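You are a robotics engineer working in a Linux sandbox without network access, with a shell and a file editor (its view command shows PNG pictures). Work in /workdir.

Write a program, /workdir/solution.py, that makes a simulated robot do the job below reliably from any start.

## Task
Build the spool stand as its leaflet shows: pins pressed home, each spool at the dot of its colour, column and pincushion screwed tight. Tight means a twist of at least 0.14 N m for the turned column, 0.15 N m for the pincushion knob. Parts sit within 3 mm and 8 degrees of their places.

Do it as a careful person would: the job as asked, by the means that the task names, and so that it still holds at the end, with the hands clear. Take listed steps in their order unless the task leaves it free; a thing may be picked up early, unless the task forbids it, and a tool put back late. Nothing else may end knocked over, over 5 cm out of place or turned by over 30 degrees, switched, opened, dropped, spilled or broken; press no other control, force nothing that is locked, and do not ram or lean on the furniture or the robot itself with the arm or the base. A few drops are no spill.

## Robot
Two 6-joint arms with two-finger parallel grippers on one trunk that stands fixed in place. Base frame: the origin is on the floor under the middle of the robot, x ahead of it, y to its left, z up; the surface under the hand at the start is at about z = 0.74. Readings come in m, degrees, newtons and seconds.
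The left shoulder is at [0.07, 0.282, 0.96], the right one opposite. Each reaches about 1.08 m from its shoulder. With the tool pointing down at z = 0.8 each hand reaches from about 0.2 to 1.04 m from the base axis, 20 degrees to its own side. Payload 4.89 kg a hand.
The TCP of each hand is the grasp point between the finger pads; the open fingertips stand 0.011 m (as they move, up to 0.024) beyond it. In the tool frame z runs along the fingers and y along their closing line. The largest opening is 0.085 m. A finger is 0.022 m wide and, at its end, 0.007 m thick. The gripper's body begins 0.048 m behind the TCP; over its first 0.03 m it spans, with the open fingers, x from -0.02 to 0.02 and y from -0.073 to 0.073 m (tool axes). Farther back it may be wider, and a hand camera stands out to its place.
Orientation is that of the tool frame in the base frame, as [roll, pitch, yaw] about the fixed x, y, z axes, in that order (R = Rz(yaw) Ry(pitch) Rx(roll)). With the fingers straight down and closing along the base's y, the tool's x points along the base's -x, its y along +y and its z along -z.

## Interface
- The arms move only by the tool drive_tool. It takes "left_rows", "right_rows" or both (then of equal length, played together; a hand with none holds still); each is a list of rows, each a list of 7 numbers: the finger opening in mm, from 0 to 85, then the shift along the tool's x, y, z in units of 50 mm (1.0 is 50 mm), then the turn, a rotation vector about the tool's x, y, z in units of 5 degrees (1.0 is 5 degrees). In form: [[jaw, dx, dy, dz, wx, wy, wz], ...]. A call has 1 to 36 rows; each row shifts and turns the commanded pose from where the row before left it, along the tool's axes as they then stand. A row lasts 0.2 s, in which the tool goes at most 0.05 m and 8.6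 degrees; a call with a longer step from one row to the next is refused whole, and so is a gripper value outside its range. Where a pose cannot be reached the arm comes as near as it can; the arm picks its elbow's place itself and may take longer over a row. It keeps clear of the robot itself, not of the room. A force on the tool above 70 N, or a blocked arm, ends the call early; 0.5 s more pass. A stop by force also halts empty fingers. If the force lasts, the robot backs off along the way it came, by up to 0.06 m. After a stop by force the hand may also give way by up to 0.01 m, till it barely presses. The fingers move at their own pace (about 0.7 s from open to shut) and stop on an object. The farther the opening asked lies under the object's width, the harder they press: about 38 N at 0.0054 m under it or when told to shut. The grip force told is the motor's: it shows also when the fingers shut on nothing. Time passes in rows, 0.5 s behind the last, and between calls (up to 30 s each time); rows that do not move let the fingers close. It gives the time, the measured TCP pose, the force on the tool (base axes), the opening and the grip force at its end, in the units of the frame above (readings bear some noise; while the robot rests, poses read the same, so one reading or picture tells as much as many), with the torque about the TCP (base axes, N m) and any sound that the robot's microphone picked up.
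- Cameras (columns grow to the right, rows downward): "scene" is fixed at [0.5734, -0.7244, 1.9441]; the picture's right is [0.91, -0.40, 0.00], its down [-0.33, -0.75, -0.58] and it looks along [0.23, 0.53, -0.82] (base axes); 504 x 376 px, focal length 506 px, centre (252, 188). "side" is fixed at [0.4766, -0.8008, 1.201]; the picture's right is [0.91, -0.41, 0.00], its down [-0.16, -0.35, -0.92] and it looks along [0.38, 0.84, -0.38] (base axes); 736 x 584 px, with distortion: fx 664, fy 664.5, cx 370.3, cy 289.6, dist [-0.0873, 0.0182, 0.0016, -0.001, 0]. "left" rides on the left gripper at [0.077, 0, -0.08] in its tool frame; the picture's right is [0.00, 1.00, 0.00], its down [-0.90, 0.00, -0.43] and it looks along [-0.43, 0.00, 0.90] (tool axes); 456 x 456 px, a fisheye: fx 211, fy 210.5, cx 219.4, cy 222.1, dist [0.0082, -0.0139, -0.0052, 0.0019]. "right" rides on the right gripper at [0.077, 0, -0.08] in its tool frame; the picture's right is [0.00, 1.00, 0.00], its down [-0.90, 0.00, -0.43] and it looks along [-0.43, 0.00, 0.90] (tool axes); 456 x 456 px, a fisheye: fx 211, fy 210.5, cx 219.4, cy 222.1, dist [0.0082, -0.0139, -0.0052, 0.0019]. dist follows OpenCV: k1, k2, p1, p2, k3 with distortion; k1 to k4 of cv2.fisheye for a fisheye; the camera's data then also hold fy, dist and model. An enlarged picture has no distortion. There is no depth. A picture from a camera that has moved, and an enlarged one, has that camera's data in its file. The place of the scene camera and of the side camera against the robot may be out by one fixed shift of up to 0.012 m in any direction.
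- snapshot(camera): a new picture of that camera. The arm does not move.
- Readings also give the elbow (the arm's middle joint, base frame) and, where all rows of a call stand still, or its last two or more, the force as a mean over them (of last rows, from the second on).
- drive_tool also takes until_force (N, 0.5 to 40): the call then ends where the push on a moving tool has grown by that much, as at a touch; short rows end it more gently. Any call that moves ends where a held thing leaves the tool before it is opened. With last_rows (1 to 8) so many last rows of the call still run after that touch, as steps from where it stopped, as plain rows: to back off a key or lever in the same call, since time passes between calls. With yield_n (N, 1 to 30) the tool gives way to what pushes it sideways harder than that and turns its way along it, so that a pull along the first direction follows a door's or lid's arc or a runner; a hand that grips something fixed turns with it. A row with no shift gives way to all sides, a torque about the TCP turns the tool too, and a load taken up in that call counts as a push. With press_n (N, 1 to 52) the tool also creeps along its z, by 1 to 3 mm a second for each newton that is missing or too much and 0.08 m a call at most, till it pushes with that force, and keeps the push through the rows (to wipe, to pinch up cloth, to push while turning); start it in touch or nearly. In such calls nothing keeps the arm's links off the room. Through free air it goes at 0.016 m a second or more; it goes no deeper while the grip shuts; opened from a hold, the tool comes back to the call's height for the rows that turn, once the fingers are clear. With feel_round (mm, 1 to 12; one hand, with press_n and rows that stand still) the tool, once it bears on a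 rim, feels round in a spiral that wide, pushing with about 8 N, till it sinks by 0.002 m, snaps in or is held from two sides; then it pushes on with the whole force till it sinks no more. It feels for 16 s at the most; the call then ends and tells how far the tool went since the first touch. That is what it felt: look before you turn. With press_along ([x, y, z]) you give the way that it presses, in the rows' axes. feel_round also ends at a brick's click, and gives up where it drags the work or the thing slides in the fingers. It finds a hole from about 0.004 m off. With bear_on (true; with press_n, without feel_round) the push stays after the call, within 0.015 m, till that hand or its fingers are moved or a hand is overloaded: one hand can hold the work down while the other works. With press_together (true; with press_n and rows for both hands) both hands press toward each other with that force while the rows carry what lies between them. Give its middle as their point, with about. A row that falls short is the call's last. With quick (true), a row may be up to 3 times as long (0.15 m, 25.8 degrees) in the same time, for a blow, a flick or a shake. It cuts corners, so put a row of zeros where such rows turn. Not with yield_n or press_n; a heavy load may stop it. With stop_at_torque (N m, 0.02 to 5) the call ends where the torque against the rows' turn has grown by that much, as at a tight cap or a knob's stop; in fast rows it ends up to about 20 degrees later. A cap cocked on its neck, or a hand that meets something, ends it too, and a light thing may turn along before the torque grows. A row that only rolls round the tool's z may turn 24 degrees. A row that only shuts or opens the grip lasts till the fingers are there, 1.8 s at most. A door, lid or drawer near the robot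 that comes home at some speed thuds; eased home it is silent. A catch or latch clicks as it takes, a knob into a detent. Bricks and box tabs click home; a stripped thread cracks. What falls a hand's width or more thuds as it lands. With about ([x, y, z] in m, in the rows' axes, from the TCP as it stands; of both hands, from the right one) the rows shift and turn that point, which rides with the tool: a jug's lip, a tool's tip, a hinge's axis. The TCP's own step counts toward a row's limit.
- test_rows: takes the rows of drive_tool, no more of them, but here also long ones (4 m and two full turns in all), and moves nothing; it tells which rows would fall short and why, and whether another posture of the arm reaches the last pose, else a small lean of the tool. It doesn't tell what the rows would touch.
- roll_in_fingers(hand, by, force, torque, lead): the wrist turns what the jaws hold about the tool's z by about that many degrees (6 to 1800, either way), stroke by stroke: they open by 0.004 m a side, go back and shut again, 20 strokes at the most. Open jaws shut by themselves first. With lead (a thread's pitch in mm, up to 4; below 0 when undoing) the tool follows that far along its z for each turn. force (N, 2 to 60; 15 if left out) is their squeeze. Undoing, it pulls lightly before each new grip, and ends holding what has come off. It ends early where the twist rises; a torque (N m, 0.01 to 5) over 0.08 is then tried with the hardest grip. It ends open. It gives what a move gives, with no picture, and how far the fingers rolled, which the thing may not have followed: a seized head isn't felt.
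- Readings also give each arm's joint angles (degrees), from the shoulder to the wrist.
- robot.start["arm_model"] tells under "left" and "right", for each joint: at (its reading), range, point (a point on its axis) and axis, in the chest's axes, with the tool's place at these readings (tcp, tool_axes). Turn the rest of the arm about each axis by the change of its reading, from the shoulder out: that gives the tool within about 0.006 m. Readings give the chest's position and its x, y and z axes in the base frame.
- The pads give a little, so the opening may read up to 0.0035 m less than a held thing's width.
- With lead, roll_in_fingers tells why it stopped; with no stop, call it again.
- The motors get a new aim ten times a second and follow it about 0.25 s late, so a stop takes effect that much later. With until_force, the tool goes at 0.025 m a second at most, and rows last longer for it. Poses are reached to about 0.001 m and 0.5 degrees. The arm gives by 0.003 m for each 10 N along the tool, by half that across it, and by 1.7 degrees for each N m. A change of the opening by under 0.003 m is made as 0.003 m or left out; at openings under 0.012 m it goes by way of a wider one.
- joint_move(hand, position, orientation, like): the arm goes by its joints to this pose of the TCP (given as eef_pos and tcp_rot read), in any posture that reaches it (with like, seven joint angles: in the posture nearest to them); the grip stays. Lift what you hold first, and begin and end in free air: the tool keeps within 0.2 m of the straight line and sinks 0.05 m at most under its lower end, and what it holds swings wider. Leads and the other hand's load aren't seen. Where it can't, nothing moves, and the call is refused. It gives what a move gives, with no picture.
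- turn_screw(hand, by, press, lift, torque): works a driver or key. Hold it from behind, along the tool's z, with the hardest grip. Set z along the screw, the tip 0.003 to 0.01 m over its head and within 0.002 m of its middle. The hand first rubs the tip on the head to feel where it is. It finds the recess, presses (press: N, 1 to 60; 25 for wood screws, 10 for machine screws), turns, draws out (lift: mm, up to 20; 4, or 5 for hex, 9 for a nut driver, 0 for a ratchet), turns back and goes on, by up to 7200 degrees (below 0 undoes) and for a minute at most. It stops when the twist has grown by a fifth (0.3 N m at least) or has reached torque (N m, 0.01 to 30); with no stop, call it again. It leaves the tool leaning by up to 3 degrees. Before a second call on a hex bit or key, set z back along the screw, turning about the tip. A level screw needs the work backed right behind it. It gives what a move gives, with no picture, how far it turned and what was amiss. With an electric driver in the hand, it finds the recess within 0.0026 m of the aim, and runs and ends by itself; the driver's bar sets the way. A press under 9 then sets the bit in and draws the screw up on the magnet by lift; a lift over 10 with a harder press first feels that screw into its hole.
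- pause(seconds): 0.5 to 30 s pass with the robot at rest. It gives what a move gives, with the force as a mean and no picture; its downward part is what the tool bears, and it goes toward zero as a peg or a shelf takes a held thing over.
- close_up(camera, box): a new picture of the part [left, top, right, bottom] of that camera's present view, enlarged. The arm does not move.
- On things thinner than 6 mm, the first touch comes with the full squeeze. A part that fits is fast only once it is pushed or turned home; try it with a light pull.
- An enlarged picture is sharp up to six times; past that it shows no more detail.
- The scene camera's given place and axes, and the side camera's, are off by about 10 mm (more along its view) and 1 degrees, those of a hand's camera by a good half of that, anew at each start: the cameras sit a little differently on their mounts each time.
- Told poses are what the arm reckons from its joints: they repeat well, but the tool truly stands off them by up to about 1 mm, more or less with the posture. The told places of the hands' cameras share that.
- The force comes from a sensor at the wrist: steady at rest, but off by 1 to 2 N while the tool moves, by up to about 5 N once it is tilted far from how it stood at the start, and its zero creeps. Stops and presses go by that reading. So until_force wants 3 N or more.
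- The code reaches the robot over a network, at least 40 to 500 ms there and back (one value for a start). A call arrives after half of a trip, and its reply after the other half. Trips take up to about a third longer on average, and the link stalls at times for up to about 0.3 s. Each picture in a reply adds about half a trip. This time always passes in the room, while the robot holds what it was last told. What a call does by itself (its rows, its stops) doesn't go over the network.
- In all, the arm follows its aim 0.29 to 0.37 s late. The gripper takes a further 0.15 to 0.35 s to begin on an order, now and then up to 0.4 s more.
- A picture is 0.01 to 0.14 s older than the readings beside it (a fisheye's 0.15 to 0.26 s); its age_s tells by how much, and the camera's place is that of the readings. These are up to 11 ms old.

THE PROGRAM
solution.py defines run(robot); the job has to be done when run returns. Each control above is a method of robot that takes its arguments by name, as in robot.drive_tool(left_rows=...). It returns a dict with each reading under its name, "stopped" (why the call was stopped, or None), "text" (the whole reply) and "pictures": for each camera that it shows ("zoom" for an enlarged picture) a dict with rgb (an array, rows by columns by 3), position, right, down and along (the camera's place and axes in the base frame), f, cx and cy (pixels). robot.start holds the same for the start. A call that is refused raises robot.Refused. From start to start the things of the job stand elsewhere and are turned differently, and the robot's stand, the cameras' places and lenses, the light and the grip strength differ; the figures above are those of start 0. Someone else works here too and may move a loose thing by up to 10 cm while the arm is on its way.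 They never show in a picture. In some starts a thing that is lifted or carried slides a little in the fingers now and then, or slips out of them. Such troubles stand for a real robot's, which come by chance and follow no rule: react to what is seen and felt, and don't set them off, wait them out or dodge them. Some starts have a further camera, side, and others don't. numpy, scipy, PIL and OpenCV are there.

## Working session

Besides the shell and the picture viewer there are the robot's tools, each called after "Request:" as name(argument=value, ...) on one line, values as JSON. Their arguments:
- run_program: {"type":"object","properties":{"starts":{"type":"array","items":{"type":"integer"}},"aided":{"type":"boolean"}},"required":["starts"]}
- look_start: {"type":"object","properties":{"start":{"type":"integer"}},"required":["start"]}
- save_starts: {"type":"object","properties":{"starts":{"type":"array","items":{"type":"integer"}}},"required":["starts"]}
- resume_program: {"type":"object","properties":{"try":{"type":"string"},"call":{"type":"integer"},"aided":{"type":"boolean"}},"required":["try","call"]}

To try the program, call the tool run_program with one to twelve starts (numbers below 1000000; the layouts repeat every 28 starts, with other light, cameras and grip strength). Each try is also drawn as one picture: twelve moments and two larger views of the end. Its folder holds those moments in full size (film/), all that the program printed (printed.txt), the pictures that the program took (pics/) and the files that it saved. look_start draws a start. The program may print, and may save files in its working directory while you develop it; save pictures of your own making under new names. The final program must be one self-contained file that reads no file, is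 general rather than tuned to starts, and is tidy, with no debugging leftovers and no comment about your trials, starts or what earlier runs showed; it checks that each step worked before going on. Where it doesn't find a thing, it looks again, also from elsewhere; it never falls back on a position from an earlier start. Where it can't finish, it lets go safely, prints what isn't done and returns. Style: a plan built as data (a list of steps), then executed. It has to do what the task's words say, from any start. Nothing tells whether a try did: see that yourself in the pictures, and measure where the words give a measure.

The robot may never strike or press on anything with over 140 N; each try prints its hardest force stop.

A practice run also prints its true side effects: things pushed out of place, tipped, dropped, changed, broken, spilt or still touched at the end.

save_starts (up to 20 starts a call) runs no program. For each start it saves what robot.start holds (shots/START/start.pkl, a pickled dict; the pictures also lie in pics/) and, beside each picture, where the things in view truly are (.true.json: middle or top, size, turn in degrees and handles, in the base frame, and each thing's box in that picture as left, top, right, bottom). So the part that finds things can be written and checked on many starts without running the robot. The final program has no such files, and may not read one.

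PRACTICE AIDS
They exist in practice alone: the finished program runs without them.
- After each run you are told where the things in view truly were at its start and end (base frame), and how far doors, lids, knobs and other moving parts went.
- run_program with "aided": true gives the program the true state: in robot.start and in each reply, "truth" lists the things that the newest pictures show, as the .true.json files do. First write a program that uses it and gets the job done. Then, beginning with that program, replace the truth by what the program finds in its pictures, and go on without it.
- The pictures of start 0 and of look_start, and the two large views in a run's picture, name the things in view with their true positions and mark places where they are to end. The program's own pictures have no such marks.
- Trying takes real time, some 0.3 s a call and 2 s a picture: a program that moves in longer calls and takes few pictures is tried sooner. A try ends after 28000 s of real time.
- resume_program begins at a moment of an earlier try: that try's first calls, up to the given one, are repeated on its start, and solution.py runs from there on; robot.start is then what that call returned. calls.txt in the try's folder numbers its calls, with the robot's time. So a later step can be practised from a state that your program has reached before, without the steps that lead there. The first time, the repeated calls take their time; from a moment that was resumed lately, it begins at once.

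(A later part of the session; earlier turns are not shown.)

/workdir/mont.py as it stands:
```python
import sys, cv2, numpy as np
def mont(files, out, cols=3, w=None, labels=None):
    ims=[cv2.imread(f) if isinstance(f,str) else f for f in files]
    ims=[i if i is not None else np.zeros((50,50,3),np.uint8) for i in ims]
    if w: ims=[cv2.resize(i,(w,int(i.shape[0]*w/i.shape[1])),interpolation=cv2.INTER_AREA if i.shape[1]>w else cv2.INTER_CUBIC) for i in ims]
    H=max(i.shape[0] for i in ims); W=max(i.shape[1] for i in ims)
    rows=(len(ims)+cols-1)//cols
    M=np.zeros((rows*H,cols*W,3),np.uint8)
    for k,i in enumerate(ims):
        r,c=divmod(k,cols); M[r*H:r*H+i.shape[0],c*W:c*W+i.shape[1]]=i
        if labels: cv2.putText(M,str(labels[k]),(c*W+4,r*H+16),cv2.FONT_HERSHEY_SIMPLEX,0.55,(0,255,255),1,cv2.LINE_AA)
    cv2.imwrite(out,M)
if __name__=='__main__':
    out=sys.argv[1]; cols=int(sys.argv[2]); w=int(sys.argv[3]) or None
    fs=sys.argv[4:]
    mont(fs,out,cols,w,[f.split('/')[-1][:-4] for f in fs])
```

```bash
cd /workdir; cat src/devlog.py; cat lg; cat mk.py; cat replay.py
```

```text
# ---------------------------------------------------------------- development logging (not in the final program)
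import time as _time, traceback as _tb, pickle as _pickle
np.set_printoptions(precision=1, suppress=True, linewidth=250)
_log = open("log.txt", "w", buffering=1)
_state = dict(call=0, t=0.0, truth=[], pic=0)
def L(*a): print(f"[{_state['call']} {_state['t']:.0f}s]", *a, file=_log)
class _Robot:
    def __init__(s, r): s.r, s.start, s.Refused = r, r.start, r.Refused
    def __getattr__(s, name):
        def call(**k):
            _state['call'] += 1
            r = getattr(s.r, name)(**k)
            _state['t'] = r.get('t', _state['t'])
            if r.get('truth'): _state['truth'] = r['truth']
            if name == 'drive_tool':
                h = 'left' if 'left_rows' in k else 'right'; rows = k[h + '_rows']
                o = {a: (round(b, 2) if isinstance(b, float) else b) for a, b in k.items() if not a.endswith('rows') and a != 'press_along'}
                extra = {a: b for a, b in r.items() if a not in s.start and a not in ('truth',) and 'allow' not in a and 'mean force' not in a}
                if o or r['stopped'] or extra or len(rows) <= 3:
                    L(f"    {h[0]} n{len(rows)}", o or '', np.array(r[h + '_eef_pos']) * 1000, 'roll', r[h + '_joint angles'][6], 'F', np.array(r[h + '_ft_force']), 'Tz', r[h + '_ft_torque'][2], 'gap', round(r[h + '_finger_gap'] * 1000, 1), 'gf', r[h + '_grip_force'], (r['stopped'] or '')[:130], extra or '')
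            return r
        return call
def _overlay(view, groups, name):
    k = 2 if view.size.max() < 700 else 1
    im = cv2.resize(view.rgb.astype(np.uint8)[:, :, ::-1], None, fx=k, fy=k, interpolation=cv2.INTER_CUBIC)
    for bodies, colour in groups:
        p, _ = view.outline(bodies); p = p[view.unhidden(p, view.fingers)]
        for q in view.project(p):
            x, y = np.round((q + .5) * k - .5).astype(int)
            if 0 <= y < im.shape[0] and 0 <= x < im.shape[1]: im[y:y + k, x:x + k] = colour
    cv2.imwrite(f"v{_state['call']:04d}_{name.replace(' ', '')}.jpg", im, [cv2.IMWRITE_JPEG_QUALITY, 88])
def _truth(thing):
    key = dict(knob='pincushion', pin='spool pin').get(thing.name.split()[0], thing.name.split()[0] + (' quilt' if 'spool' in thing.name else ''))
    if key == 'bobbin': key = 'full bobbin'
    c = [(np.array(t['centre']) - carry(thing.pose, [0, 0, thing.shape.height / 2])) * 1000 for t in _state['truth'] if key in t['name']]
    return f"truth-est {min(c, key=np.linalg.norm)}" if c else ''
def _wrap(owner, name, before=None, after=None):
    f = getattr(owner, name)
    def g(*a, **k):
        memo = before(*a, **k) if before else None
        r = f(*a, **k)
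        if after: after(r, memo, *a, **k)
        return r
    setattr(owner, name, g)
def _after_fit(r, old, bench, view, thing, *a, **k):
    ref = thing.host.pose if isinstance(thing.host, Hand) else np.eye(4)
    d = ref[:3, :3].T @ (thing.middle - carry(old, thing.shape.middle)) * 1000
    w = ref[:3, :3].T @ old[:3, :3] @ rotation_between(old, thing.pose) / DEG
    L(f"  fit {thing.name}{' in hand' * isinstance(thing.host, Hand)} share {r:.2f} moved {d} turned {w} at {thing.middle * 1000}", _truth(thing))
    _overlay(view, [(bodies_of(thing.shape.solids, thing.pose), (255, 255, 0))], 'fit_' + thing.name)
_wrap(Bench, 'fit', lambda b, v, t, *a, **k: t.pose, _after_fit)
_settle = settle
def settle(view, covered, thing, pose, reach, others):
    score, new = _settle(view, covered, thing, pose, reach, others)
    if view.size.max() < 700:
        t = Thing(thing.name, thing.shape); t.put(new)
        L(f"  settle {thing.name} score {score:.2f} moved {(new - pose)[:3, 3] * 1000} at {t.middle * 1000}", _truth(t))
        _overlay(view, [(bodies_of(thing.shape.solids, new), (255, 255, 0))], 'set_' + thing.name)
    return score, new
_wrap(Bench, 'recognise', None, lambda r, m, b, views, t, anew: L(f"  recognise {t.name} {r[0]:.2f}", '' if r[1] is None else f"{carry(r[1], t.shape.middle) * 1000} tipped {tipped(r[1])}"))
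_wrap(Hand, 'panorama', None, lambda v, m, h: cv2.imwrite(f"v{_state['call']:04d}_pano.jpg", v.rgb.astype(np.uint8)[::-1, ::-1, ::-1]))
_wrap(Bench, 'calibrate', None, lambda r, m, b, h: L('calibrated', h.name, h.lens_error[:3, 3] * 1000, rotation_between(np.eye(4), h.lens_error) / DEG * 10, round(h.height_error * 1000, 2), b.things['base'].pose[:3, 3] * 1000))
_HAND = ('height_error', 'lens_error', 'table_colour', 'force_zero', 'torque_zero', 'aim', 'pose', 'opening', 'gap', 'roll', 'mount', 'parked', 'force', 'torque', 'heard', 'arrivals')
def _dump(b, fresh):
    st = dict(step=_state.get('step', 0), fresh=fresh, things={n: (t.host and t.host.name, t.seat, t.fast) for n, t in b.bench.things.items()},
              hands={h.name: dict({k: getattr(h, k) for k in _HAND}, load=h.load and h.load.name, grasp=h.grasp and dict(vars(h.grasp)),
                                  fisheye=dict(f=h.fisheye['f'], cx=h.fisheye['cx'], cy=h.fisheye['cy'], rgb=range(456))) for h in b.bench.hands})
    _pickle.dump(st, open(f"s{_state['call']:04d}.pkl", 'wb'))
def _restore(robot, st):
    b = Builder.__new__(Builder); bench = b.bench = Bench.__new__(Bench); bench.hands = []
    bench.things = {name: Thing(name, shape) for name, shape in THINGS.items()}
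    for name, side in (('left', 1), ('right', -1)):
        h = Hand.__new__(Hand); vars(h).update(st['hands'][name], robot=robot, name=name, side=side)
        h.load, h.grasp = h.load and bench.things[h.load], h.grasp and Grasp(**h.grasp); bench.hands.append(h)
    hosts = dict(bench.things, left=bench.hands[0], right=bench.hands[1])
    for n, (host, seat, fast) in st['things'].items():
        t = bench.things[n]; t.host, t.seat, t.fast = host and hosts[host], seat, fast
    b.calibrated = set(bench.hands)
    return b
_wrap(Builder, 'attempt', lambda b, step, fresh: _state.update(step=[s is step for s in PLAN].index(True)))
_wrap(Builder, 'perform', lambda b, s: (L('STEP', s.part), _dump(b, True)))
_wrap(Builder, 'prepare', lambda b: (L('PREPARE'), _dump(b, False)))
def _probe(r, old, bench, view, thing, *a, **k):
    if isinstance(thing.host, Hand) and a[0] is GRIPPED:
        h = thing.host
        m, share = refine(view, bodies_of(thing.shape.solids, thing.pose), [x for o in bench.others(thing) for x in o.bodies()], a[2], SLID, 10.0)
        L(f"     free: {share:.2f}", h.pose[:3, :3].T @ (carry(m, thing.middle) - thing.middle) * 1000)
_wrap(Bench, 'fit', None, _probe)
_wrap(Builder, 'take', lambda b, m: L(' take', m.thing.name, m.hand.name, 'slant', m.grasp.slant, 'for', m.step.joint, b.bench.seat_of(m.step)[:3, 3] * 1000))
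_wrap(Builder, 'release', lambda b, h, pose, host: L(' release', h.load.name, 'at', pose[:3, 3] * 1000))
def _left(r, m, b, mv):
    if _state.get('left') != _state['call']: L('      left', round(r * 1000, 1))
    _state['left'] = _state['call']
_wrap(Builder, 'left_to_go', None, _left)
_init = Trouble.__init__
def _trouble(s, *a): L('TROUBLE', *a); _init(s, *a)
Trouble.__init__ = _trouble
_run, _RESUME = run, None
def run(robot):
    t = _time.time()
    try:
        if _RESUME:
            st = _pickle.loads(__import__('base64').b64decode(_RESUME[1])); _state['call'] = _RESUME[0]
            b = _restore(_Robot(robot), st)
            for k, step in list(enumerate(PLAN))[st['step']:_RESUME[2]]:
                if not b.attempt(step, fresh=st['fresh'] or k > st['step']): print('Not done', step.part); break
            b.withdraw()
        else: _run(_Robot(robot))
    except Exception: L(_tb.format_exc()); print(_tb.format_exc()[-700:])
    L('END real', round(_time.time() - t))
#!/bin/bash
# lg RUN [from] [to] : compact log
sed -E "s/ +\{'left_mean force.*'right_mean force': \[[^]]*\]\}//; s/stopped in row ([0-9]+) \((left|right) hand\):/STOP\1/; s/the force on the tool changed by as much.*/force/; s/the torque grew.*/torque/; s/ gf [0-9.]+//; s/'//g; s/  +/ /g" runs/$1/log.txt | awk -F'[][ ]' -v a=${2:-0} -v b=${3:-99999} '$2>=a && $2<=b' | cut -c1-${W:-230}
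import sys, glob, cv2
from mont import mont
# mk.py cols size run:call[:name] ...
cols,size=int(sys.argv[1]),int(sys.argv[2]); ims=[]
for a in sys.argv[3:]:
    run,calls=a.split(':')[:2]; name=(a.split(':')+[''])[2]
    d=glob.glob(f'runs/*{run}')[-1] if not run.isdigit() else sorted(glob.glob(f'runs/*_start{run}'))[-1]
    for c in calls.split(','):
        for f in sorted(glob.glob(f'{d}/v{int(c):04d}_*{name}*.jpg'))[-1:]:
            im=cv2.imread(f); k=size/max(im.shape[:2]); im=cv2.resize(im,None,fx=k,fy=k,interpolation=cv2.INTER_AREA)
            cv2.putText(im,f'{run} {f.split("/")[-1][1:-4]}',(4,16),0,.5,(255,255,255),1); ims.append(im)
mont(ims,'tmp/m.jpg',cols)
"""Offline access to a run's pictures."""
import re, json, glob, types, numpy as np, cv2, math, functools
def calib(S, run):
    out={}
    for line in open(f'runs/{run}/log.txt'):
        m=re.search(r'calibrated (\w+) \[(.*?)\] \[(.*?)\] (\S+)',line)
        if m:
            t=np.array(m[2].split(),float)/1000; w=np.array(m[3].split(),float)/10*S.DEG
            out[m[1]]=(S.shift(*t)@S.turn(*w), float(m[4])/1000)
    return out
@functools.cache
def files(run):
    calls=[int(l.split()[0]) for l in open(f'runs/{run}/calls.txt') if 'close_up' in l]
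    fs=sorted(glob.glob(f'runs/{run}/pics/*zoom.json'),key=lambda f:int(f.split('/')[-1].split('_')[0]))
    return dict(zip(calls,fs))
def load(f):
    d=json.load(open(f)); d['rgb']=cv2.imread(f[:-5]+'.png')[:,:,::-1].copy(); return d
TILT=math.atan2(0.4316,0.9021)
def nominal(S):
    return S.frame(np.column_stack([[0,1,0],[-math.cos(TILT),0,-math.sin(TILT)],[-math.sin(TILT),0,math.cos(TILT)]]),[0.077,0,-0.0797])
def view(S, run, call, name, gap=0.085, cal=None):
    d=load(files(run)[call])
    lens,h=(cal or calib(S,run))[name]
    hand=types.SimpleNamespace(name=name,height_error=h,lens_error=lens,gap=gap,pose=S.raised(S.camera_pose(d)@S.inverse(nominal(S)),h),table_colour=np.array([170.,160,135]),mount=nominal(S))
    return S.View(d,hand)

def pano(S, run, last, name, cal=None, gap=0.085):
    """The panorama whose last tile is this call."""
    tiles=[load(files(run)[c]) for c in range(last-5,last+1)]
    v0=view(S,run,last,name,gap,cal); v=S.View(S.stitched(tiles),v0.hand)
    v.hand.table_colour=v.median(S.grid(np.arange(0.58,1,0.015),np.arange(-0.4,0.4,0.025),[0.74]))
    return v
def devmodule():
    import os, sys
    src=''.join(open(f'/workdir/src/{p}.py').read() for p in ('p1_geometry','p2_vision','p3_hand','p4_bench','p5_job'))
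    m=types.ModuleType('S'); sys.modules['S']=m; exec(compile(src,'all.py','exec'),m.__dict__); open('/workdir/all.py','w').write(src)
    d=open('/workdir/src/devlog.py').read(); exec(d[d.index('def _restore'):d.index("_wrap(Builder, 'attempt'")],m.__dict__)
    return m
def state(S, run, call):
    import pickle
    return S._restore(None, pickle.load(open(f'runs/{run}/s{call:04d}.pkl','rb')))
def draw(S, v, bodies, screens=(), k=2, gain=1.3, colour=(255,255,0), im=None):
    if im is None: im=cv2.resize(np.clip(v.rgb*gain,0,255).astype(np.uint8)[:,:,::-1],None,fx=k,fy=k,interpolation=cv2.INTER_CUBIC)
    p,_=v.outline(bodies,[*screens,*v.fingers])
    for x,y in np.round((v.project(p)+.5)*k-.5).astype(int):
        if 0<=x<im.shape[1] and 0<=y<im.shape[0]: im[y:y+2,x:x+2]=colour
    return im
```

View /workdir/start0/pics/000_side.png

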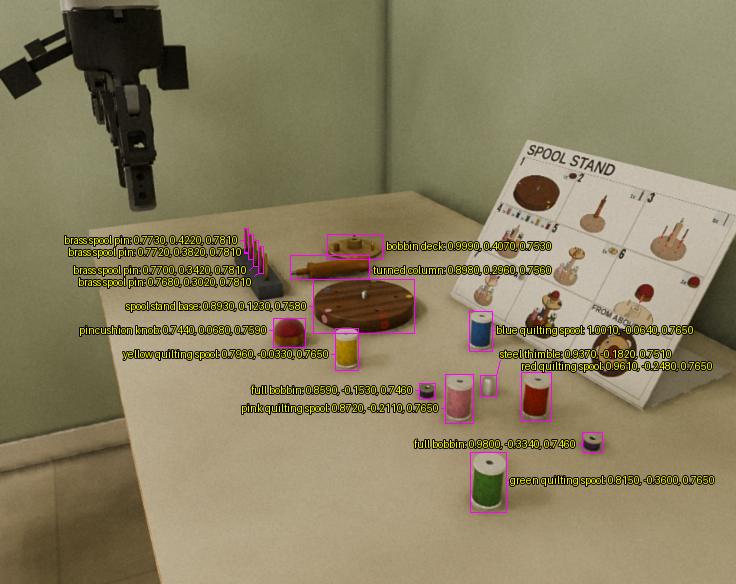

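```bash
cd /workdir; ls runs | tail -30; for d in runs/011_*; do echo $d $(grep -c . $d/log.txt) "$(grep STEP $d/log.txt | tail -1)"; done; cat t_dry.py; grep -n "mean force" -r runs/010*/log.txt | head -3 | cut -c1-400
```

```text
007_start48
007_start76
008_start1
009_start100
009_start101
009_start102
009_start103
009_start104
009_start105
009_start106
009_start107
009_start108
009_start109
009_start110
009_start111
010_start20
010_start4
010_start8
011_start200
011_start201
011_start202
011_start203
011_start204
011_start205
011_start206
011_start207
011_start208
011_start209
011_start210
011_start211
runs/011_start200 564 [687 1420s] STEP bobbin 1
runs/011_start201 80 
runs/011_start202 189 [236 437s] STEP column
runs/011_start203 293 [347 605s] STEP pin 2
runs/011_start204 494 [397 827s] STEP knob
runs/011_start205 567 [466 1002s] STEP knob
runs/011_start206 583 [560 980s] STEP pin 4
runs/011_start207 493 [641 1172s] STEP pin 2
runs/011_start208 549 [581 1072s] STEP knob
runs/011_start209 623 [490 1171s] STEP knob
runs/011_start210 409 [375 816s] STEP pin 1
runs/011_start211 478 [501 1068s] STEP knob
from t_col import *
col=pickle.load(open('tmp/col.pkl','rb')); HEAD=[178,101,185,66,-112,-92,188,26,105,-136,6,168,-120,-150,-108,62]
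def fake_bench(s):
    st=truthlib.start(s%28); robot=types.SimpleNamespace(start=st); b=S.Builder(robot); bench=b.bench; cnt={}
    for n,sh,P in true_things(s):
        if n in('pin','bobbin'): cnt[n]=cnt.get(n,0)+1; n=f'{n} {cnt[n]}'
        if n in S.SPOOLS: n+=' spool'
        if n=='column':
            if s%28 in col: P=col[s%28]
            else: c=S.carry(P,sh.middle); P=S.shift(c[0],c[1],.74)@S.turn(z=HEAD[s%28]*DEG)@sh.rests[1][0]
        if 'pin ' not in n: bench.things[n].put(P)
    if s%28 in leaf: bench.things['leaflet'].put(leaf[s%28])
    return b
try: leaf=pickle.load(open('tmp/leaf.pkl','rb'))
except: leaf={}
def dry(s):
    b=fake_bench(s); bench=b.bench; log=[]
    for h in bench.hands:
        def travel(goal,cloud,h=h):
            boxes=S.gripper_boxes(h.opening)
            if h.load:
                p=S.carry(h.load.seat,h.load.shape.cloud); boxes=np.concatenate([boxes,[[p.min(0),p.max(0)]]])
            S.route(h.side,h.aim,goal,boxes,cloud); h.aim=h.pose=goal
        h.travel=travel
    def relocate(thing,steps):
        m=S.plan_move(bench,thing,steps)
        if m is None: raise S.Trouble('no move '+thing.name)
        h=m.hand; h.opening=m.grasp.opening; thing.put(m.pose)
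        bench.fly(h,S.raised(m.pose@m.grasp.tool,S.HOVER)); h.aim=h.pose=m.pose@m.grasp.tool; thing.put(m.pose,h); h.load=thing
        t0=math.degrees(math.acos(min(1,-h.pose[2,2])))*np.sign(h.pose[2,0]+1e-9)
        h.aim=h.pose=S.raised(h.pose,.03)
        bench.fly(h,b.tool_for(m,m.step.lead_in+.035)); h.aim=h.pose=b.tool_for(m,0)
        t1=math.degrees(math.acos(min(1,-h.pose[2,2])))*np.sign(h.pose[2,0]+1e-9)
        thing.put(thing.pose,bench.things.get(m.step.host)); h.load=None; h.aim=h.pose=S.raised(h.pose,S.HOVER)
        log.append(f"{thing.name[:3]}{h.name[0].upper()}"+(f"{t0:.0f}/{t1:.0f}" if abs(t0)+abs(t1)>1 else '')+('' if m.step.host else f"->({thing.middle[0]:.2f},{thing.middle[1]:.2f}{'' if thing.pose[2,2]>.9 else ' lying'})"))
        return m
    b.relocate=relocate; b.check=lambda hand,step:None
    def take(m): m.hand.load=m.thing; m.hand.aim=m.hand.pose=m.pose@m.grasp.tool; m.thing.put(m.pose,m.hand); log.append(f'slide{m.hand.name[0].upper()}{math.degrees(math.acos(min(1,-m.hand.pose[2,2]))):.0f}({m.step.seat[0,3]:.2f},{m.step.seat[1,3]:.2f})')
    def go(h):
        def f(goal,**k): h.aim=h.pose=goal
        return f
    b.take=take; b.sight=lambda *a:None
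    for h in bench.hands: h.go=go(h); h.ease=lambda:None; h.set_opening=lambda o:None; h.force=np.zeros(3)
    t=time.time()
    try:
        for h in bench.hands:
            for tool in bench.calibration_poses(h): bench.fly(h,tool)
        for step in S.PLAN: b.perform(step)
    except S.Trouble as e: log.append('TROUBLE '+str(e))
    print(s,f'{time.time()-t:.0f}s',' '.join(log),flush=True)
if __name__=='__main__':
    for s in [int(a) for a in sys.argv[1:]] or range(28): dry(s)
runs/010_start20/log.txt:2:[1 1s]     l n3  [ 669.8  417.8 1051.3] roll -12.8 F [-0.2 -0.1  0.4] Tz -0.01 gap 85.3 gf 0.1  {'left_mean force': [-0.19, -0.01, 0.3], 'right_mean force': [-0.03, -0.09, 0.1]}
runs/010_start20/log.txt:3:[2 2s]     l n1  [ 669.8  417.8 1051.3] roll -12.8 F [-0.1 -0.1  0.4] Tz 0.0 gap 85.3 gf 0.1  {'left_mean force': [-0.17, -0.01, 0.3], 'right_mean force': [-0.05, -0.11, 0.07]}
runs/010_start20/log.txt:4:[3 4s]     r n3  [ 549.4 -109.2 1082.3] roll 19.1 F [ 0.3 -0.3  0.2] Tz 0.0 gap 85.3 gf 0.0  {'left_mean force': [-0.24, -0.02, 0.28], 'right_mean force': [-0.03, -0.11, 0.1]}
```

```bash
cd /workdir; grep -n "STEP\|TROUBLE" runs/011_start200/log.txt | cut -c1-150; W=190 ./lg 011_start200 610 700 | tail -90
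```

```text
34:[58 132s] STEP base
35:[58 132s] STEP column
107:[127 334s] STEP pin 1
133:[150 385s] STEP pin 2
157:[172 432s] STEP pin 3
183:[194 478s] STEP pin 4
206:[215 518s] STEP pin 5
231:[237 562s] STEP red spool
249:[255 605s] STEP yellow spool
269:[273 646s] STEP green spool
287:[290 686s] STEP blue spool
307:[308 728s] STEP pink spool
325:[325 768s] STEP deck
346:[345 815s] STEP knob
453:[447 1083s] TROUBLE the base is not where it was
466:[481 1124s] STEP knob
484:[496 1154s] STEP bobbin 1
487:[498 1162s] TROUBLE the bobbin 1 is not where it was
499:[531 1203s] STEP bobbin 1
502:[533 1211s] TROUBLE the bobbin 1 is not where it was
514:[566 1250s] STEP bobbin 1
517:[568 1258s] TROUBLE the bobbin 1 is not where it was
530:[617 1320s] STEP bobbin 1
533:[619 1329s] TROUBLE the bobbin 1 is not where it was
545:[652 1370s] STEP bobbin 1
548:[654 1380s] TROUBLE the bobbin 1 is not where it was
560:[687 1420s] STEP bobbin 1
563:[689 1431s] TROUBLE the bobbin 1 is not where it was
[617 1320s] recognise bobbin 1 0.59 [851.1 2.4 745.6] tipped 0
[617 1320s] STEP bobbin 1
[617 1320s] take bobbin 1 right slant 15 for rest [724.1 -33.4 886.8]
[619 1329s] settle bobbin 1 score 0.00 moved [-0.5 0.2 -0. ] at [850.6 2.6 745.6] truth-est [0.4 0.4 0.4]
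[619 1329s] TROUBLE the bobbin 1 is not where it was
[619 1329s] PREPARE
[630 1348s] r n1 [ 482. -260.5 1180.2] roll 4.0 F [-0.2 -0.4 -0.1] Tz 0.05 gap 85.1 
[636 1348s] recognise leaflet 0.64 [ 935.9 -481.4 779.6] tipped 0
[636 1348s] fit base share 0.69 moved [-0.5 -0.4 -0. ] turned [0. 0. 0.3] at [680.6 -36.3 751.8] truth-est [ 0.4 1.3 -0.3]
[636 1348s] fit base share 0.74 moved [-0.6 0.2 -0.1] turned [ 0. 0. -0.3] at [679.9 -36.1 751.8] truth-est [ 1.1 1.1 -0.3]
[636 1348s] recognise base 1.00 [679.9 -36.1 751.8] tipped 0
[636 1348s] recognise rack 0.81 [771.3 225.7 751.8] tipped 0
[636 1348s] recognise bobbin 1 0.39 [850.3 1.9 745.7] tipped 0
[636 1348s] recognise bobbin 2 0.64 [ 802.3 -262.4 745.9] tipped 0
[636 1348s] recognise thimble 0.57 [ 819.7 -118.2 751.2] tipped 0
[652 1370s] recognise bobbin 1 0.53 [850.2 2. 745.7] tipped 0
[652 1370s] STEP bobbin 1
[652 1370s] take bobbin 1 right slant 15 for rest [723. -33.5 886.7]
[654 1380s] settle bobbin 1 score 0.00 moved [0.7 0.7 0.1] at [851. 2.8 745.8] truth-est [0. 0.2 0.2]
[654 1380s] TROUBLE the bobbin 1 is not where it was
[654 1380s] PREPARE
[665 1399s] r n1 [ 482.3 -260.3 1180. ] roll 4.1 F [-0.4 -0.3 -0.1] Tz 0.03 gap 85.1 
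[671 1399s] recognise leaflet 0.67 [ 936.5 -481.6 779.4] tipped 0
[671 1399s] fit base share 0.71 moved [ 1.3 0.1 -0. ] turned [0. 0. 0.3] at [681.3 -36. 751.7] truth-est [-0.3 1. -0.2]
[671 1399s] fit base share 0.75 moved [-1.1 -0.1 -0.1] turned [ 0. 0. -0.3] at [680.2 -36.1 751.7] truth-est [ 0.8 1.1 -0.2]
[671 1399s] recognise base 1.00 [680.2 -36.1 751.7] tipped 0
[671 1399s] recognise rack 0.82 [771.7 226.2 751.7] tipped 0
[671 1399s] recognise bobbin 1 0.00 
[671 1399s] recognise bobbin 2 0.62 [ 802.6 -262.4 745.9] tipped 0
[671 1399s] recognise thimble 0.54 [ 820. -118.2 751.2] tipped 0
[687 1420s] recognise bobbin 1 0.52 [849.5 1.7 745.7] tipped 0
[687 1420s] STEP bobbin 1
[687 1420s] take bobbin 1 right slant 15 for rest [723.3 -33.6 886.6]
[689 1431s] settle bobbin 1 score 0.00 moved [1.5 1.2 0. ] at [851.1 2.9 745.7] truth-est [-0.1 0.1 0.3]
[689 1431s] TROUBLE the bobbin 1 is not where it was
[690 1438s] END real 3674
```

```bash
cd /workdir; for d in runs/011_*; do echo $d $(grep "press_n': 8\." $d/log.txt | sed -E 's/.*Tz ([-0-9.]+).*/\1/' | tr '\n' ' '); done; grep -h "heard" runs/011_*/log.txt | sed -E "s/.*(n[0-9]+ \{[^}]*\}|n[0-9]+).*heard': (.*)/\1 \2/" | sed -E 's/[0-9]+\.[0-9]+/X/' | sort | uniq -c | sort -rn | head -20
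```

```text
runs/011_start200
runs/011_start201
runs/011_start202
runs/011_start203 0.05 0.05
runs/011_start204
runs/011_start205
runs/011_start206 0.13 0.19 0.21 0.21 0.22 0.45 0.02 0.02
runs/011_start207 0.21 0.21 0.22 0.23 0.43
runs/011_start208 0.19 0.24 0.24 0.61
runs/011_start209 0.02 0.0 0.05 0.03 -0.05 -0.04
runs/011_start210 0.02 0.03
runs/011_start211 0.19 0.21 0.16 0.07 0.21 0.21 0.25 0.29 0.06 0.06 0.01 0.03 0.01
     35 n8 {'press_n': X} 'snap'}
      2 n7 'thud'}
      1 n15 'thud', 'stopped in row 7 (right hand)': 'the held thing left the tool; the commanded pose is now the measured one'}
```

```bash
cd /workdir; W=170 ./lg 011_start200 110 127; echo ...; W=170 ./lg 011_start200 345 362; echo ...;  W=170 ./lg 011_start200 420 498
```

```text
[110 294s] r n3 [679.9 -35.9 886.3] roll -160.2 F [ 0. 0.3 -0.4] Tz 0.01 gap 45.9 
[111 296s] r n1 [679.9 -35.9 886.4] roll -160.2 F [ 0.1 0. -0.2] Tz 0.01 gap 31.6 
[112 308s] r n36 {press_n: 9.6, stop_at_torque: 0.08} [680. -35.7 885.5] roll 111.7 F [-2.2 -1.3 9.4] Tz 0.03 gap 31.6 
[113 309s] r n6 {press_n: 9.6, stop_at_torque: 0.08} [680. -35.7 885.4] roll 125.6 F [-0.6 0. 0.7] Tz -0.13 gap 31.6 STOP4 torque
[113 309s] left 0.3
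[114 311s] r n1 [680.1 -35.7 885.4] roll 125.4 F [-0.3 0.2 -0.3] Tz 0.0 gap 45.9 
[115 311s] fit base share 1.00 moved [ 0.3 -0.1 -0.1] turned [ 0. 0. -0.1] at [679.8 -36.1 751.7] truth-est [ 0.2 0.1 -0.2]
[117 317s] r n3 [679.8 -35.9 885.6] roll -160.3 F [-0.1 0.2 -0.2] Tz 0.0 gap 45.9 
[118 319s] r n1 [679.8 -35.9 885.7] roll -160.3 F [-0.2 -0.2 -0.1] Tz -0.01 gap 31.1 
[119 322s] r n8 {press_n: 7.8} [679.9 -35.9 885.7] roll -156.5 F [-1.4 -0.9 7.6] Tz 0.16 gap 31.1 
[120 324s] r n8 {press_n: 7.8} [679.9 -35.9 885.7] roll -152.7 F [-1.4 -1.1 7.9] Tz 0.21 gap 31.1 
[121 327s] r n8 {press_n: 7.8} [680. -35.8 885.7] roll -148.5 F [-1.6 -1.3 7.5] Tz 0.25 gap 31.1 
[121 327s] left 0.3
[121 327s] release column at [679.8 -36.1 763.9]
[122 328s] r n3 [679.9 -35.9 885.7] roll -148.6 F [-0.2 -0.7 2.2] Tz 0.03 gap 31.1 
[123 330s] r n3 [679.9 -35.9 885.7] roll -148.6 F [ 0. -0.2 -0.3] Tz 0.03 gap 31.1 
[124 332s] r n1 [679.9 -35.9 885.7] roll -148.1 F [ 0. -0.2 -0.3] Tz 0.01 gap 45.9 
[126 334s] fit base share 0.99 moved [-0.3 0.2 0.3] turned [0. 0. 0.] at [679.6 -35.9 752. ] truth-est [ 0.4 -0.1 -0.5]
[127 334s] fit column share 0.83 moved [ 0.4 -0.1 0.7] turned [ 0.1 0.1 -0. ] at [679.9 -36. 840.6] truth-est [ 0.1 0. -0.6]
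[127 334s] STEP pin 1
[127 334s] take pin 1 left slant -15 for press [656.6 -84.7 750. ]
...
[345 815s] fit deck share 0.86 moved [ 0.2 -0.4 -0.9] turned [ 0.1 -0. -0.2] at [679.8 -36.3 892.2] truth-est [ 0.2 0.3 -0.2]
[345 815s] STEP knob
[345 815s] take knob right slant -15 for stand [610. 150. 740.]
[348 830s] settle knob score 0.80 moved [0.5 0.5 0. ] at [910.6 -83.3 758.7] truth-est [0.4 0.3 0.3]
[349 832s] r n3 [907.7 -83.8 829.4] roll -2.1 F [0.1 0.4 0. ] Tz 0.0 gap 62.4 
[350 833s] r n3 [907.7 -83.8 829.5] roll -2.1 F [-0.1 0.2 -0.2] Tz 0.01 gap 62.4 
[351 837s] r n14 {until_force: 5} [907.9 -83.7 770. ] roll -2.1 F [-0.1 0.3 0.1] Tz 0.0 gap 62.4 
[352 840s] r n1 [907.9 -83.7 770.2] roll -2.1 F [-0.2 0.2 0. ] Tz 0.01 gap 47.6 
[353 840s] fit knob in hand share 0.92 moved [-0.3 0.1 -0. ] turned [-0.1 -0. 0.1] at [910.8 -82.8 758.7] truth-est [ 0.2 -0.2 0.3]
[353 840s] free: 0.92 [ 0. 0. -0.]
[356 847s] fit knob in hand share 0.93 moved [-0. -0. 0.] turned [-0. -0.2 0. ] at [610.2 149.7 793.6] truth-est [-0.2 -0.7 0.4]
[356 847s] free: 0.94 [-0. -0. 0.1]
[357 849s] r n3 [607.6 148.2 790.7] roll 2.2 F [-0.1 0.4 -0.3] Tz 0.0 gap 47.6 
[358 851s] r n3 [607.6 148.2 790.7] roll 2.2 F [-0.5 0.4 -0.3] Tz -0.02 gap 47.6 
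[359 854s] r n10 {until_force: 4} [607.8 148.1 770.2] roll 2.2 F [0. 0.4 0.5] Tz 0.02 gap 47.6 STOP10 force
[359 854s] left 0.0
[359 854s] release knob at [610. 150. 740.]
[360 855s] r n1 [607.8 148.1 770.3] roll 2.2 F [0. 0.3 0. ] Tz 0.01 gap 62.4 
[361 858s] take knob right slant 0 for screw [679.6 -35.9 906. ]
...
[420 1009s] r n1 [679.9 -35.7 934.7] roll -160.0 F [-0.1 0.7 -0.3] Tz -0.02 gap 47.3 
[421 1017s] r n36 {press_n: 9.7, stop_at_torque: 0.08} [680.4 -35.7 933.5] roll 111.6 F [-2.1 -0.5 10.1] Tz 0.02 gap 47.3 
[422 1019s] r n5 {press_n: 9.7, stop_at_torque: 0.08} [680.1 -35.7 933.4] roll 151.7 F [-1.7 -0.2 9.6] Tz 0.01 gap 47.3 
[423 1021s] r n3 [680.1 -35.8 933.4] roll 151.9 F [-0.2 0.3 -0.3] Tz 0.02 gap 47.3 
[423 1021s] left 0.0
[424 1022s] r n1 [680.1 -35.8 933.4] roll 151.9 F [ 0.1 0.4 -0.5] Tz -0.01 gap 61.9 
[425 1022s] fit base share 0.90 moved [ 0.1 0. -0. ] turned [0. 0. 0.] at [680.3 -35.7 752.1] truth-est [ 0.7 0.7 -0.6]
[427 1029s] r n3 [681.2 -35.4 933.2] roll -159.9 F [ 0.2 0.7 -0.6] Tz -0.01 gap 61.9 
[428 1032s] r n1 [681.2 -35.3 933.4] roll -159.8 F [ 0.1 0.7 -0.6] Tz -0.01 gap 47.6 
[429 1043s] r n36 {press_n: 9.4, stop_at_torque: 0.08} [680.7 -34.6 932.6] roll 111.9 F [-1. -0.5 9.8] Tz 0.02 gap 47.6 
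[430 1044s] r n5 {press_n: 9.4, stop_at_torque: 0.08} [681.3 -34.8 932.3] roll 152.1 F [-1.5 -0.9 9.7] Tz 0.01 gap 47.6 
[431 1046s] r n3 [681.2 -34.9 932.3] roll 152.1 F [-0.3 0.3 0. ] Tz 0.01 gap 47.6 
[431 1046s] left -1.1
[432 1048s] r n1 [680.3 -34.9 932.2] roll 152.1 F [ 0. 0.4 -0.7] Tz -0.01 gap 62.4 
[433 1048s] fit base share 0.90 moved [0. 0.3 0. ] turned [ 0. 0. -0.] at [680.3 -35.4 752.1] truth-est [ 0.7 0.4 -0.6]
[435 1055s] r n3 [679.8 -35.8 931.7] roll -159.9 F [ 0.1 0.5 -0.4] Tz 0.01 gap 62.4 
[436 1057s] r n1 [679.8 -35.5 932. ] roll -159.8 F [ 0.1 1.1 -0.2] Tz 0.01 gap 47.6 
[437 1062s] r n36 {press_n: 9.6, stop_at_torque: 0.08} [681. -34.6 931.4] roll -38.4 F [-0.2 0.5 0.1] Tz -0.09 gap 47.6 STOP19 torque
[438 1065s] r n8 {press_n: 7.6} [681.1 -34.6 931.4] roll -34.7 F [-1.1 -0.3 7.7] Tz 0.08 gap 47.6 
[439 1067s] r n8 {press_n: 7.6} [681.2 -34.7 931.4] roll -30.9 F [-1.4 -0.6 7.9] Tz 0.14 gap 47.6 
[440 1070s] r n8 {press_n: 7.6} [681.3 -34.6 931.4] roll -27.1 F [-1.4 -0.7 7.9] Tz 0.18 gap 47.6 
[441 1073s] r n8 {press_n: 7.6} [681.3 -34.7 931.4] roll -22.9 F [-1.1 -0.8 7.8] Tz 0.16 gap 47.6 
[442 1075s] r n8 {press_n: 7.6} [681.4 -34.7 931.3] roll -19.1 F [-1.5 -0.5 8. ] Tz 0.22 gap 47.6 
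[443 1078s] r n8 {press_n: 7.6} [681.4 -34.7 931.3] roll -15.3 F [-1.8 -0.9 7.9] Tz 0.28 gap 47.6 
[443 1078s] left -1.8
[443 1078s] release knob at [680.3 -35.4 905.9]
[444 1079s] r n3 [681.4 -34.8 931.3] roll -15.2 F [-0.6 -0.2 -0.2] Tz 0.2 gap 47.6 
[445 1081s] r n1 [681.4 -34.8 931.3] roll -14.6 F [-0.5 0.3 -0.4] Tz 0.0 gap 62.4 
[447 1083s] fit base share 0.00 moved [0. 0. 0.] turned [0. 0. 0.] at [680.3 -35.4 752.1] truth-est [ 0.7 0.4 -0.6]
[447 1083s] fit base share 0.00 moved [0. 0. 0.] turned [0. 0. 0.] at [680.3 -35.4 752.1] truth-est [ 0.7 0.4 -0.6]
[447 1083s] TROUBLE the base is not where it was
[447 1083s] PREPARE
[450 1092s] l n1 [ 482.8 259.6 1180.5] roll 4.3 F [ 1. -0.1 0.2] Tz 0.02 gap 85.1 
[459 1102s] r n1 [ 482.6 -259.7 1179.7] roll 4.1 F [0. 0. 0.2] Tz 0.02 gap 85.1 
[465 1102s] recognise leaflet 0.65 [ 934.8 -480.9 780.3] tipped 0
[465 1102s] fit base share 0.70 moved [ 1.1 -0.6 0. ] turned [ 0. 0. -0.1] at [681.4 -36. 752.2] truth-est [-0.4 1. -0.7]
[465 1102s] fit base share 0.74 moved [-1.3 0.3 -0. ] turned [ 0. 0. -0.3] at [680.1 -35.7 752.1] truth-est [ 0.9 0.7 -0.6]
[465 1102s] recognise base 1.00 [680.1 -35.7 752.1] tipped 0
[465 1102s] recognise rack 0.77 [771.8 226.1 752.3] tipped 0
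[465 1102s] recognise bobbin 1 0.37 [851.6 2.3 745.7] tipped 0
[465 1102s] recognise bobbin 2 0.61 [ 802.5 -262.2 745.8] tipped 0
[465 1102s] recognise thimble 0.58 [ 820.1 -118. 751.1] tipped 0
[481 1124s] recognise bobbin 1 0.53 [850.6 2.1 745.7] tipped 0
[481 1124s] STEP knob
[481 1124s] take knob right slant 0 for screw [680.1 -35.7 905.9]
[483 1131s] fit base share 0.87 moved [0.4 0.5 0.1] turned [0. 0. 0.1] at [680.5 -35.1 752.2] truth-est [ 0.5 0.1 -0.7]
[484 1131s] settle knob score 0.68 moved [ 0.1 0.3 -0.8] at [680.6 -34.8 923.9] truth-est [ 0.4 -0.2 0.1]
[485 1134s] r n3 [ 680.6 -35.9 1002.9] roll 2.2 F [-0.1 0.3 -0.4] Tz 0.01 gap 62.4 
[486 1138s] r n17 {until_force: 5} [681.1 -36. 932.6] roll 2.2 F [ 0. 0.7 -0.5] Tz 0.0 gap 62.4 
[487 1141s] r n1 [680.9 -35.7 932.9] roll 2.2 F [-0.1 3.3 -0.5] Tz 0.01 gap 47.6 
[488 1141s] fit knob in hand share 0.86 moved [-0.2 0.2 0. ] turned [-0.1 -0.1 -0. ] at [681.1 -35.5 923.9] truth-est [-0.1 -0.5 0.1]
[488 1141s] free: 0.88 [-0.1 -0. 0.1]
[489 1144s] r n8 {press_n: 9.6} [680.9 -35.8 932.8] roll 2.1 F [-1.8 2.5 9.5] Tz 0.03 gap 47.6 
[490 1146s] r n21 {press_n: 9.6, stop_at_torque: 0.08} [680.9 -35.7 932.8] roll 2.8 F [-0.1 1.6 0. ] Tz -0.24 gap 47.6 STOP4 torque
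[491 1148s] r n8 {press_n: 7.6} [680.9 -35.5 932.8] roll 5.7 F [-1.4 0.2 7.9] Tz 0.31 gap 47.6 
[491 1148s] left -0.9
[491 1148s] release knob at [680.5 -35.1 906. ]
[492 1150s] r n3 [680.9 -35.5 932.8] roll 5.9 F [-0.2 0.5 0.1] Tz 0.23 gap 47.6 
[493 1152s] r n1 [680.9 -35.5 932.8] roll 6.4 F [ 0.2 0.8 -0.3] Tz 0.01 gap 62.4 
[495 1154s] fit base share 0.89 moved [ 0.3 -0.6 0.1] turned [0. 0. 0.] at [680.8 -35.8 752.3] truth-est [ 0.2 0.8 -0.8]
[496 1154s] fit knob share 0.93 moved [ 0.3 0.4 -0.7] turned [-0.3 1.4 -0. ] at [681.1 -35.4 924. ] truth-est [-0.1 0.4 -0. ]
[496 1154s] STEP bobbin 1
[496 1154s] take bobbin 1 right slant 15 for rest [723.9 -33.2 887.2]
[498 1162s] settle bobbin 1 score 0.00 moved [ 0.4 0.3 -0. ] at [851. 2.5 745.7] truth-est [-0. 0.5 0.3]
[498 1162s] TROUBLE the bobbin 1 is not where it was
[498 1162s] PREPARE
```

```bash
cd /workdir; python mk.py 3 480 200:447,495,433,498,496,345
```

```text
(no output)
```

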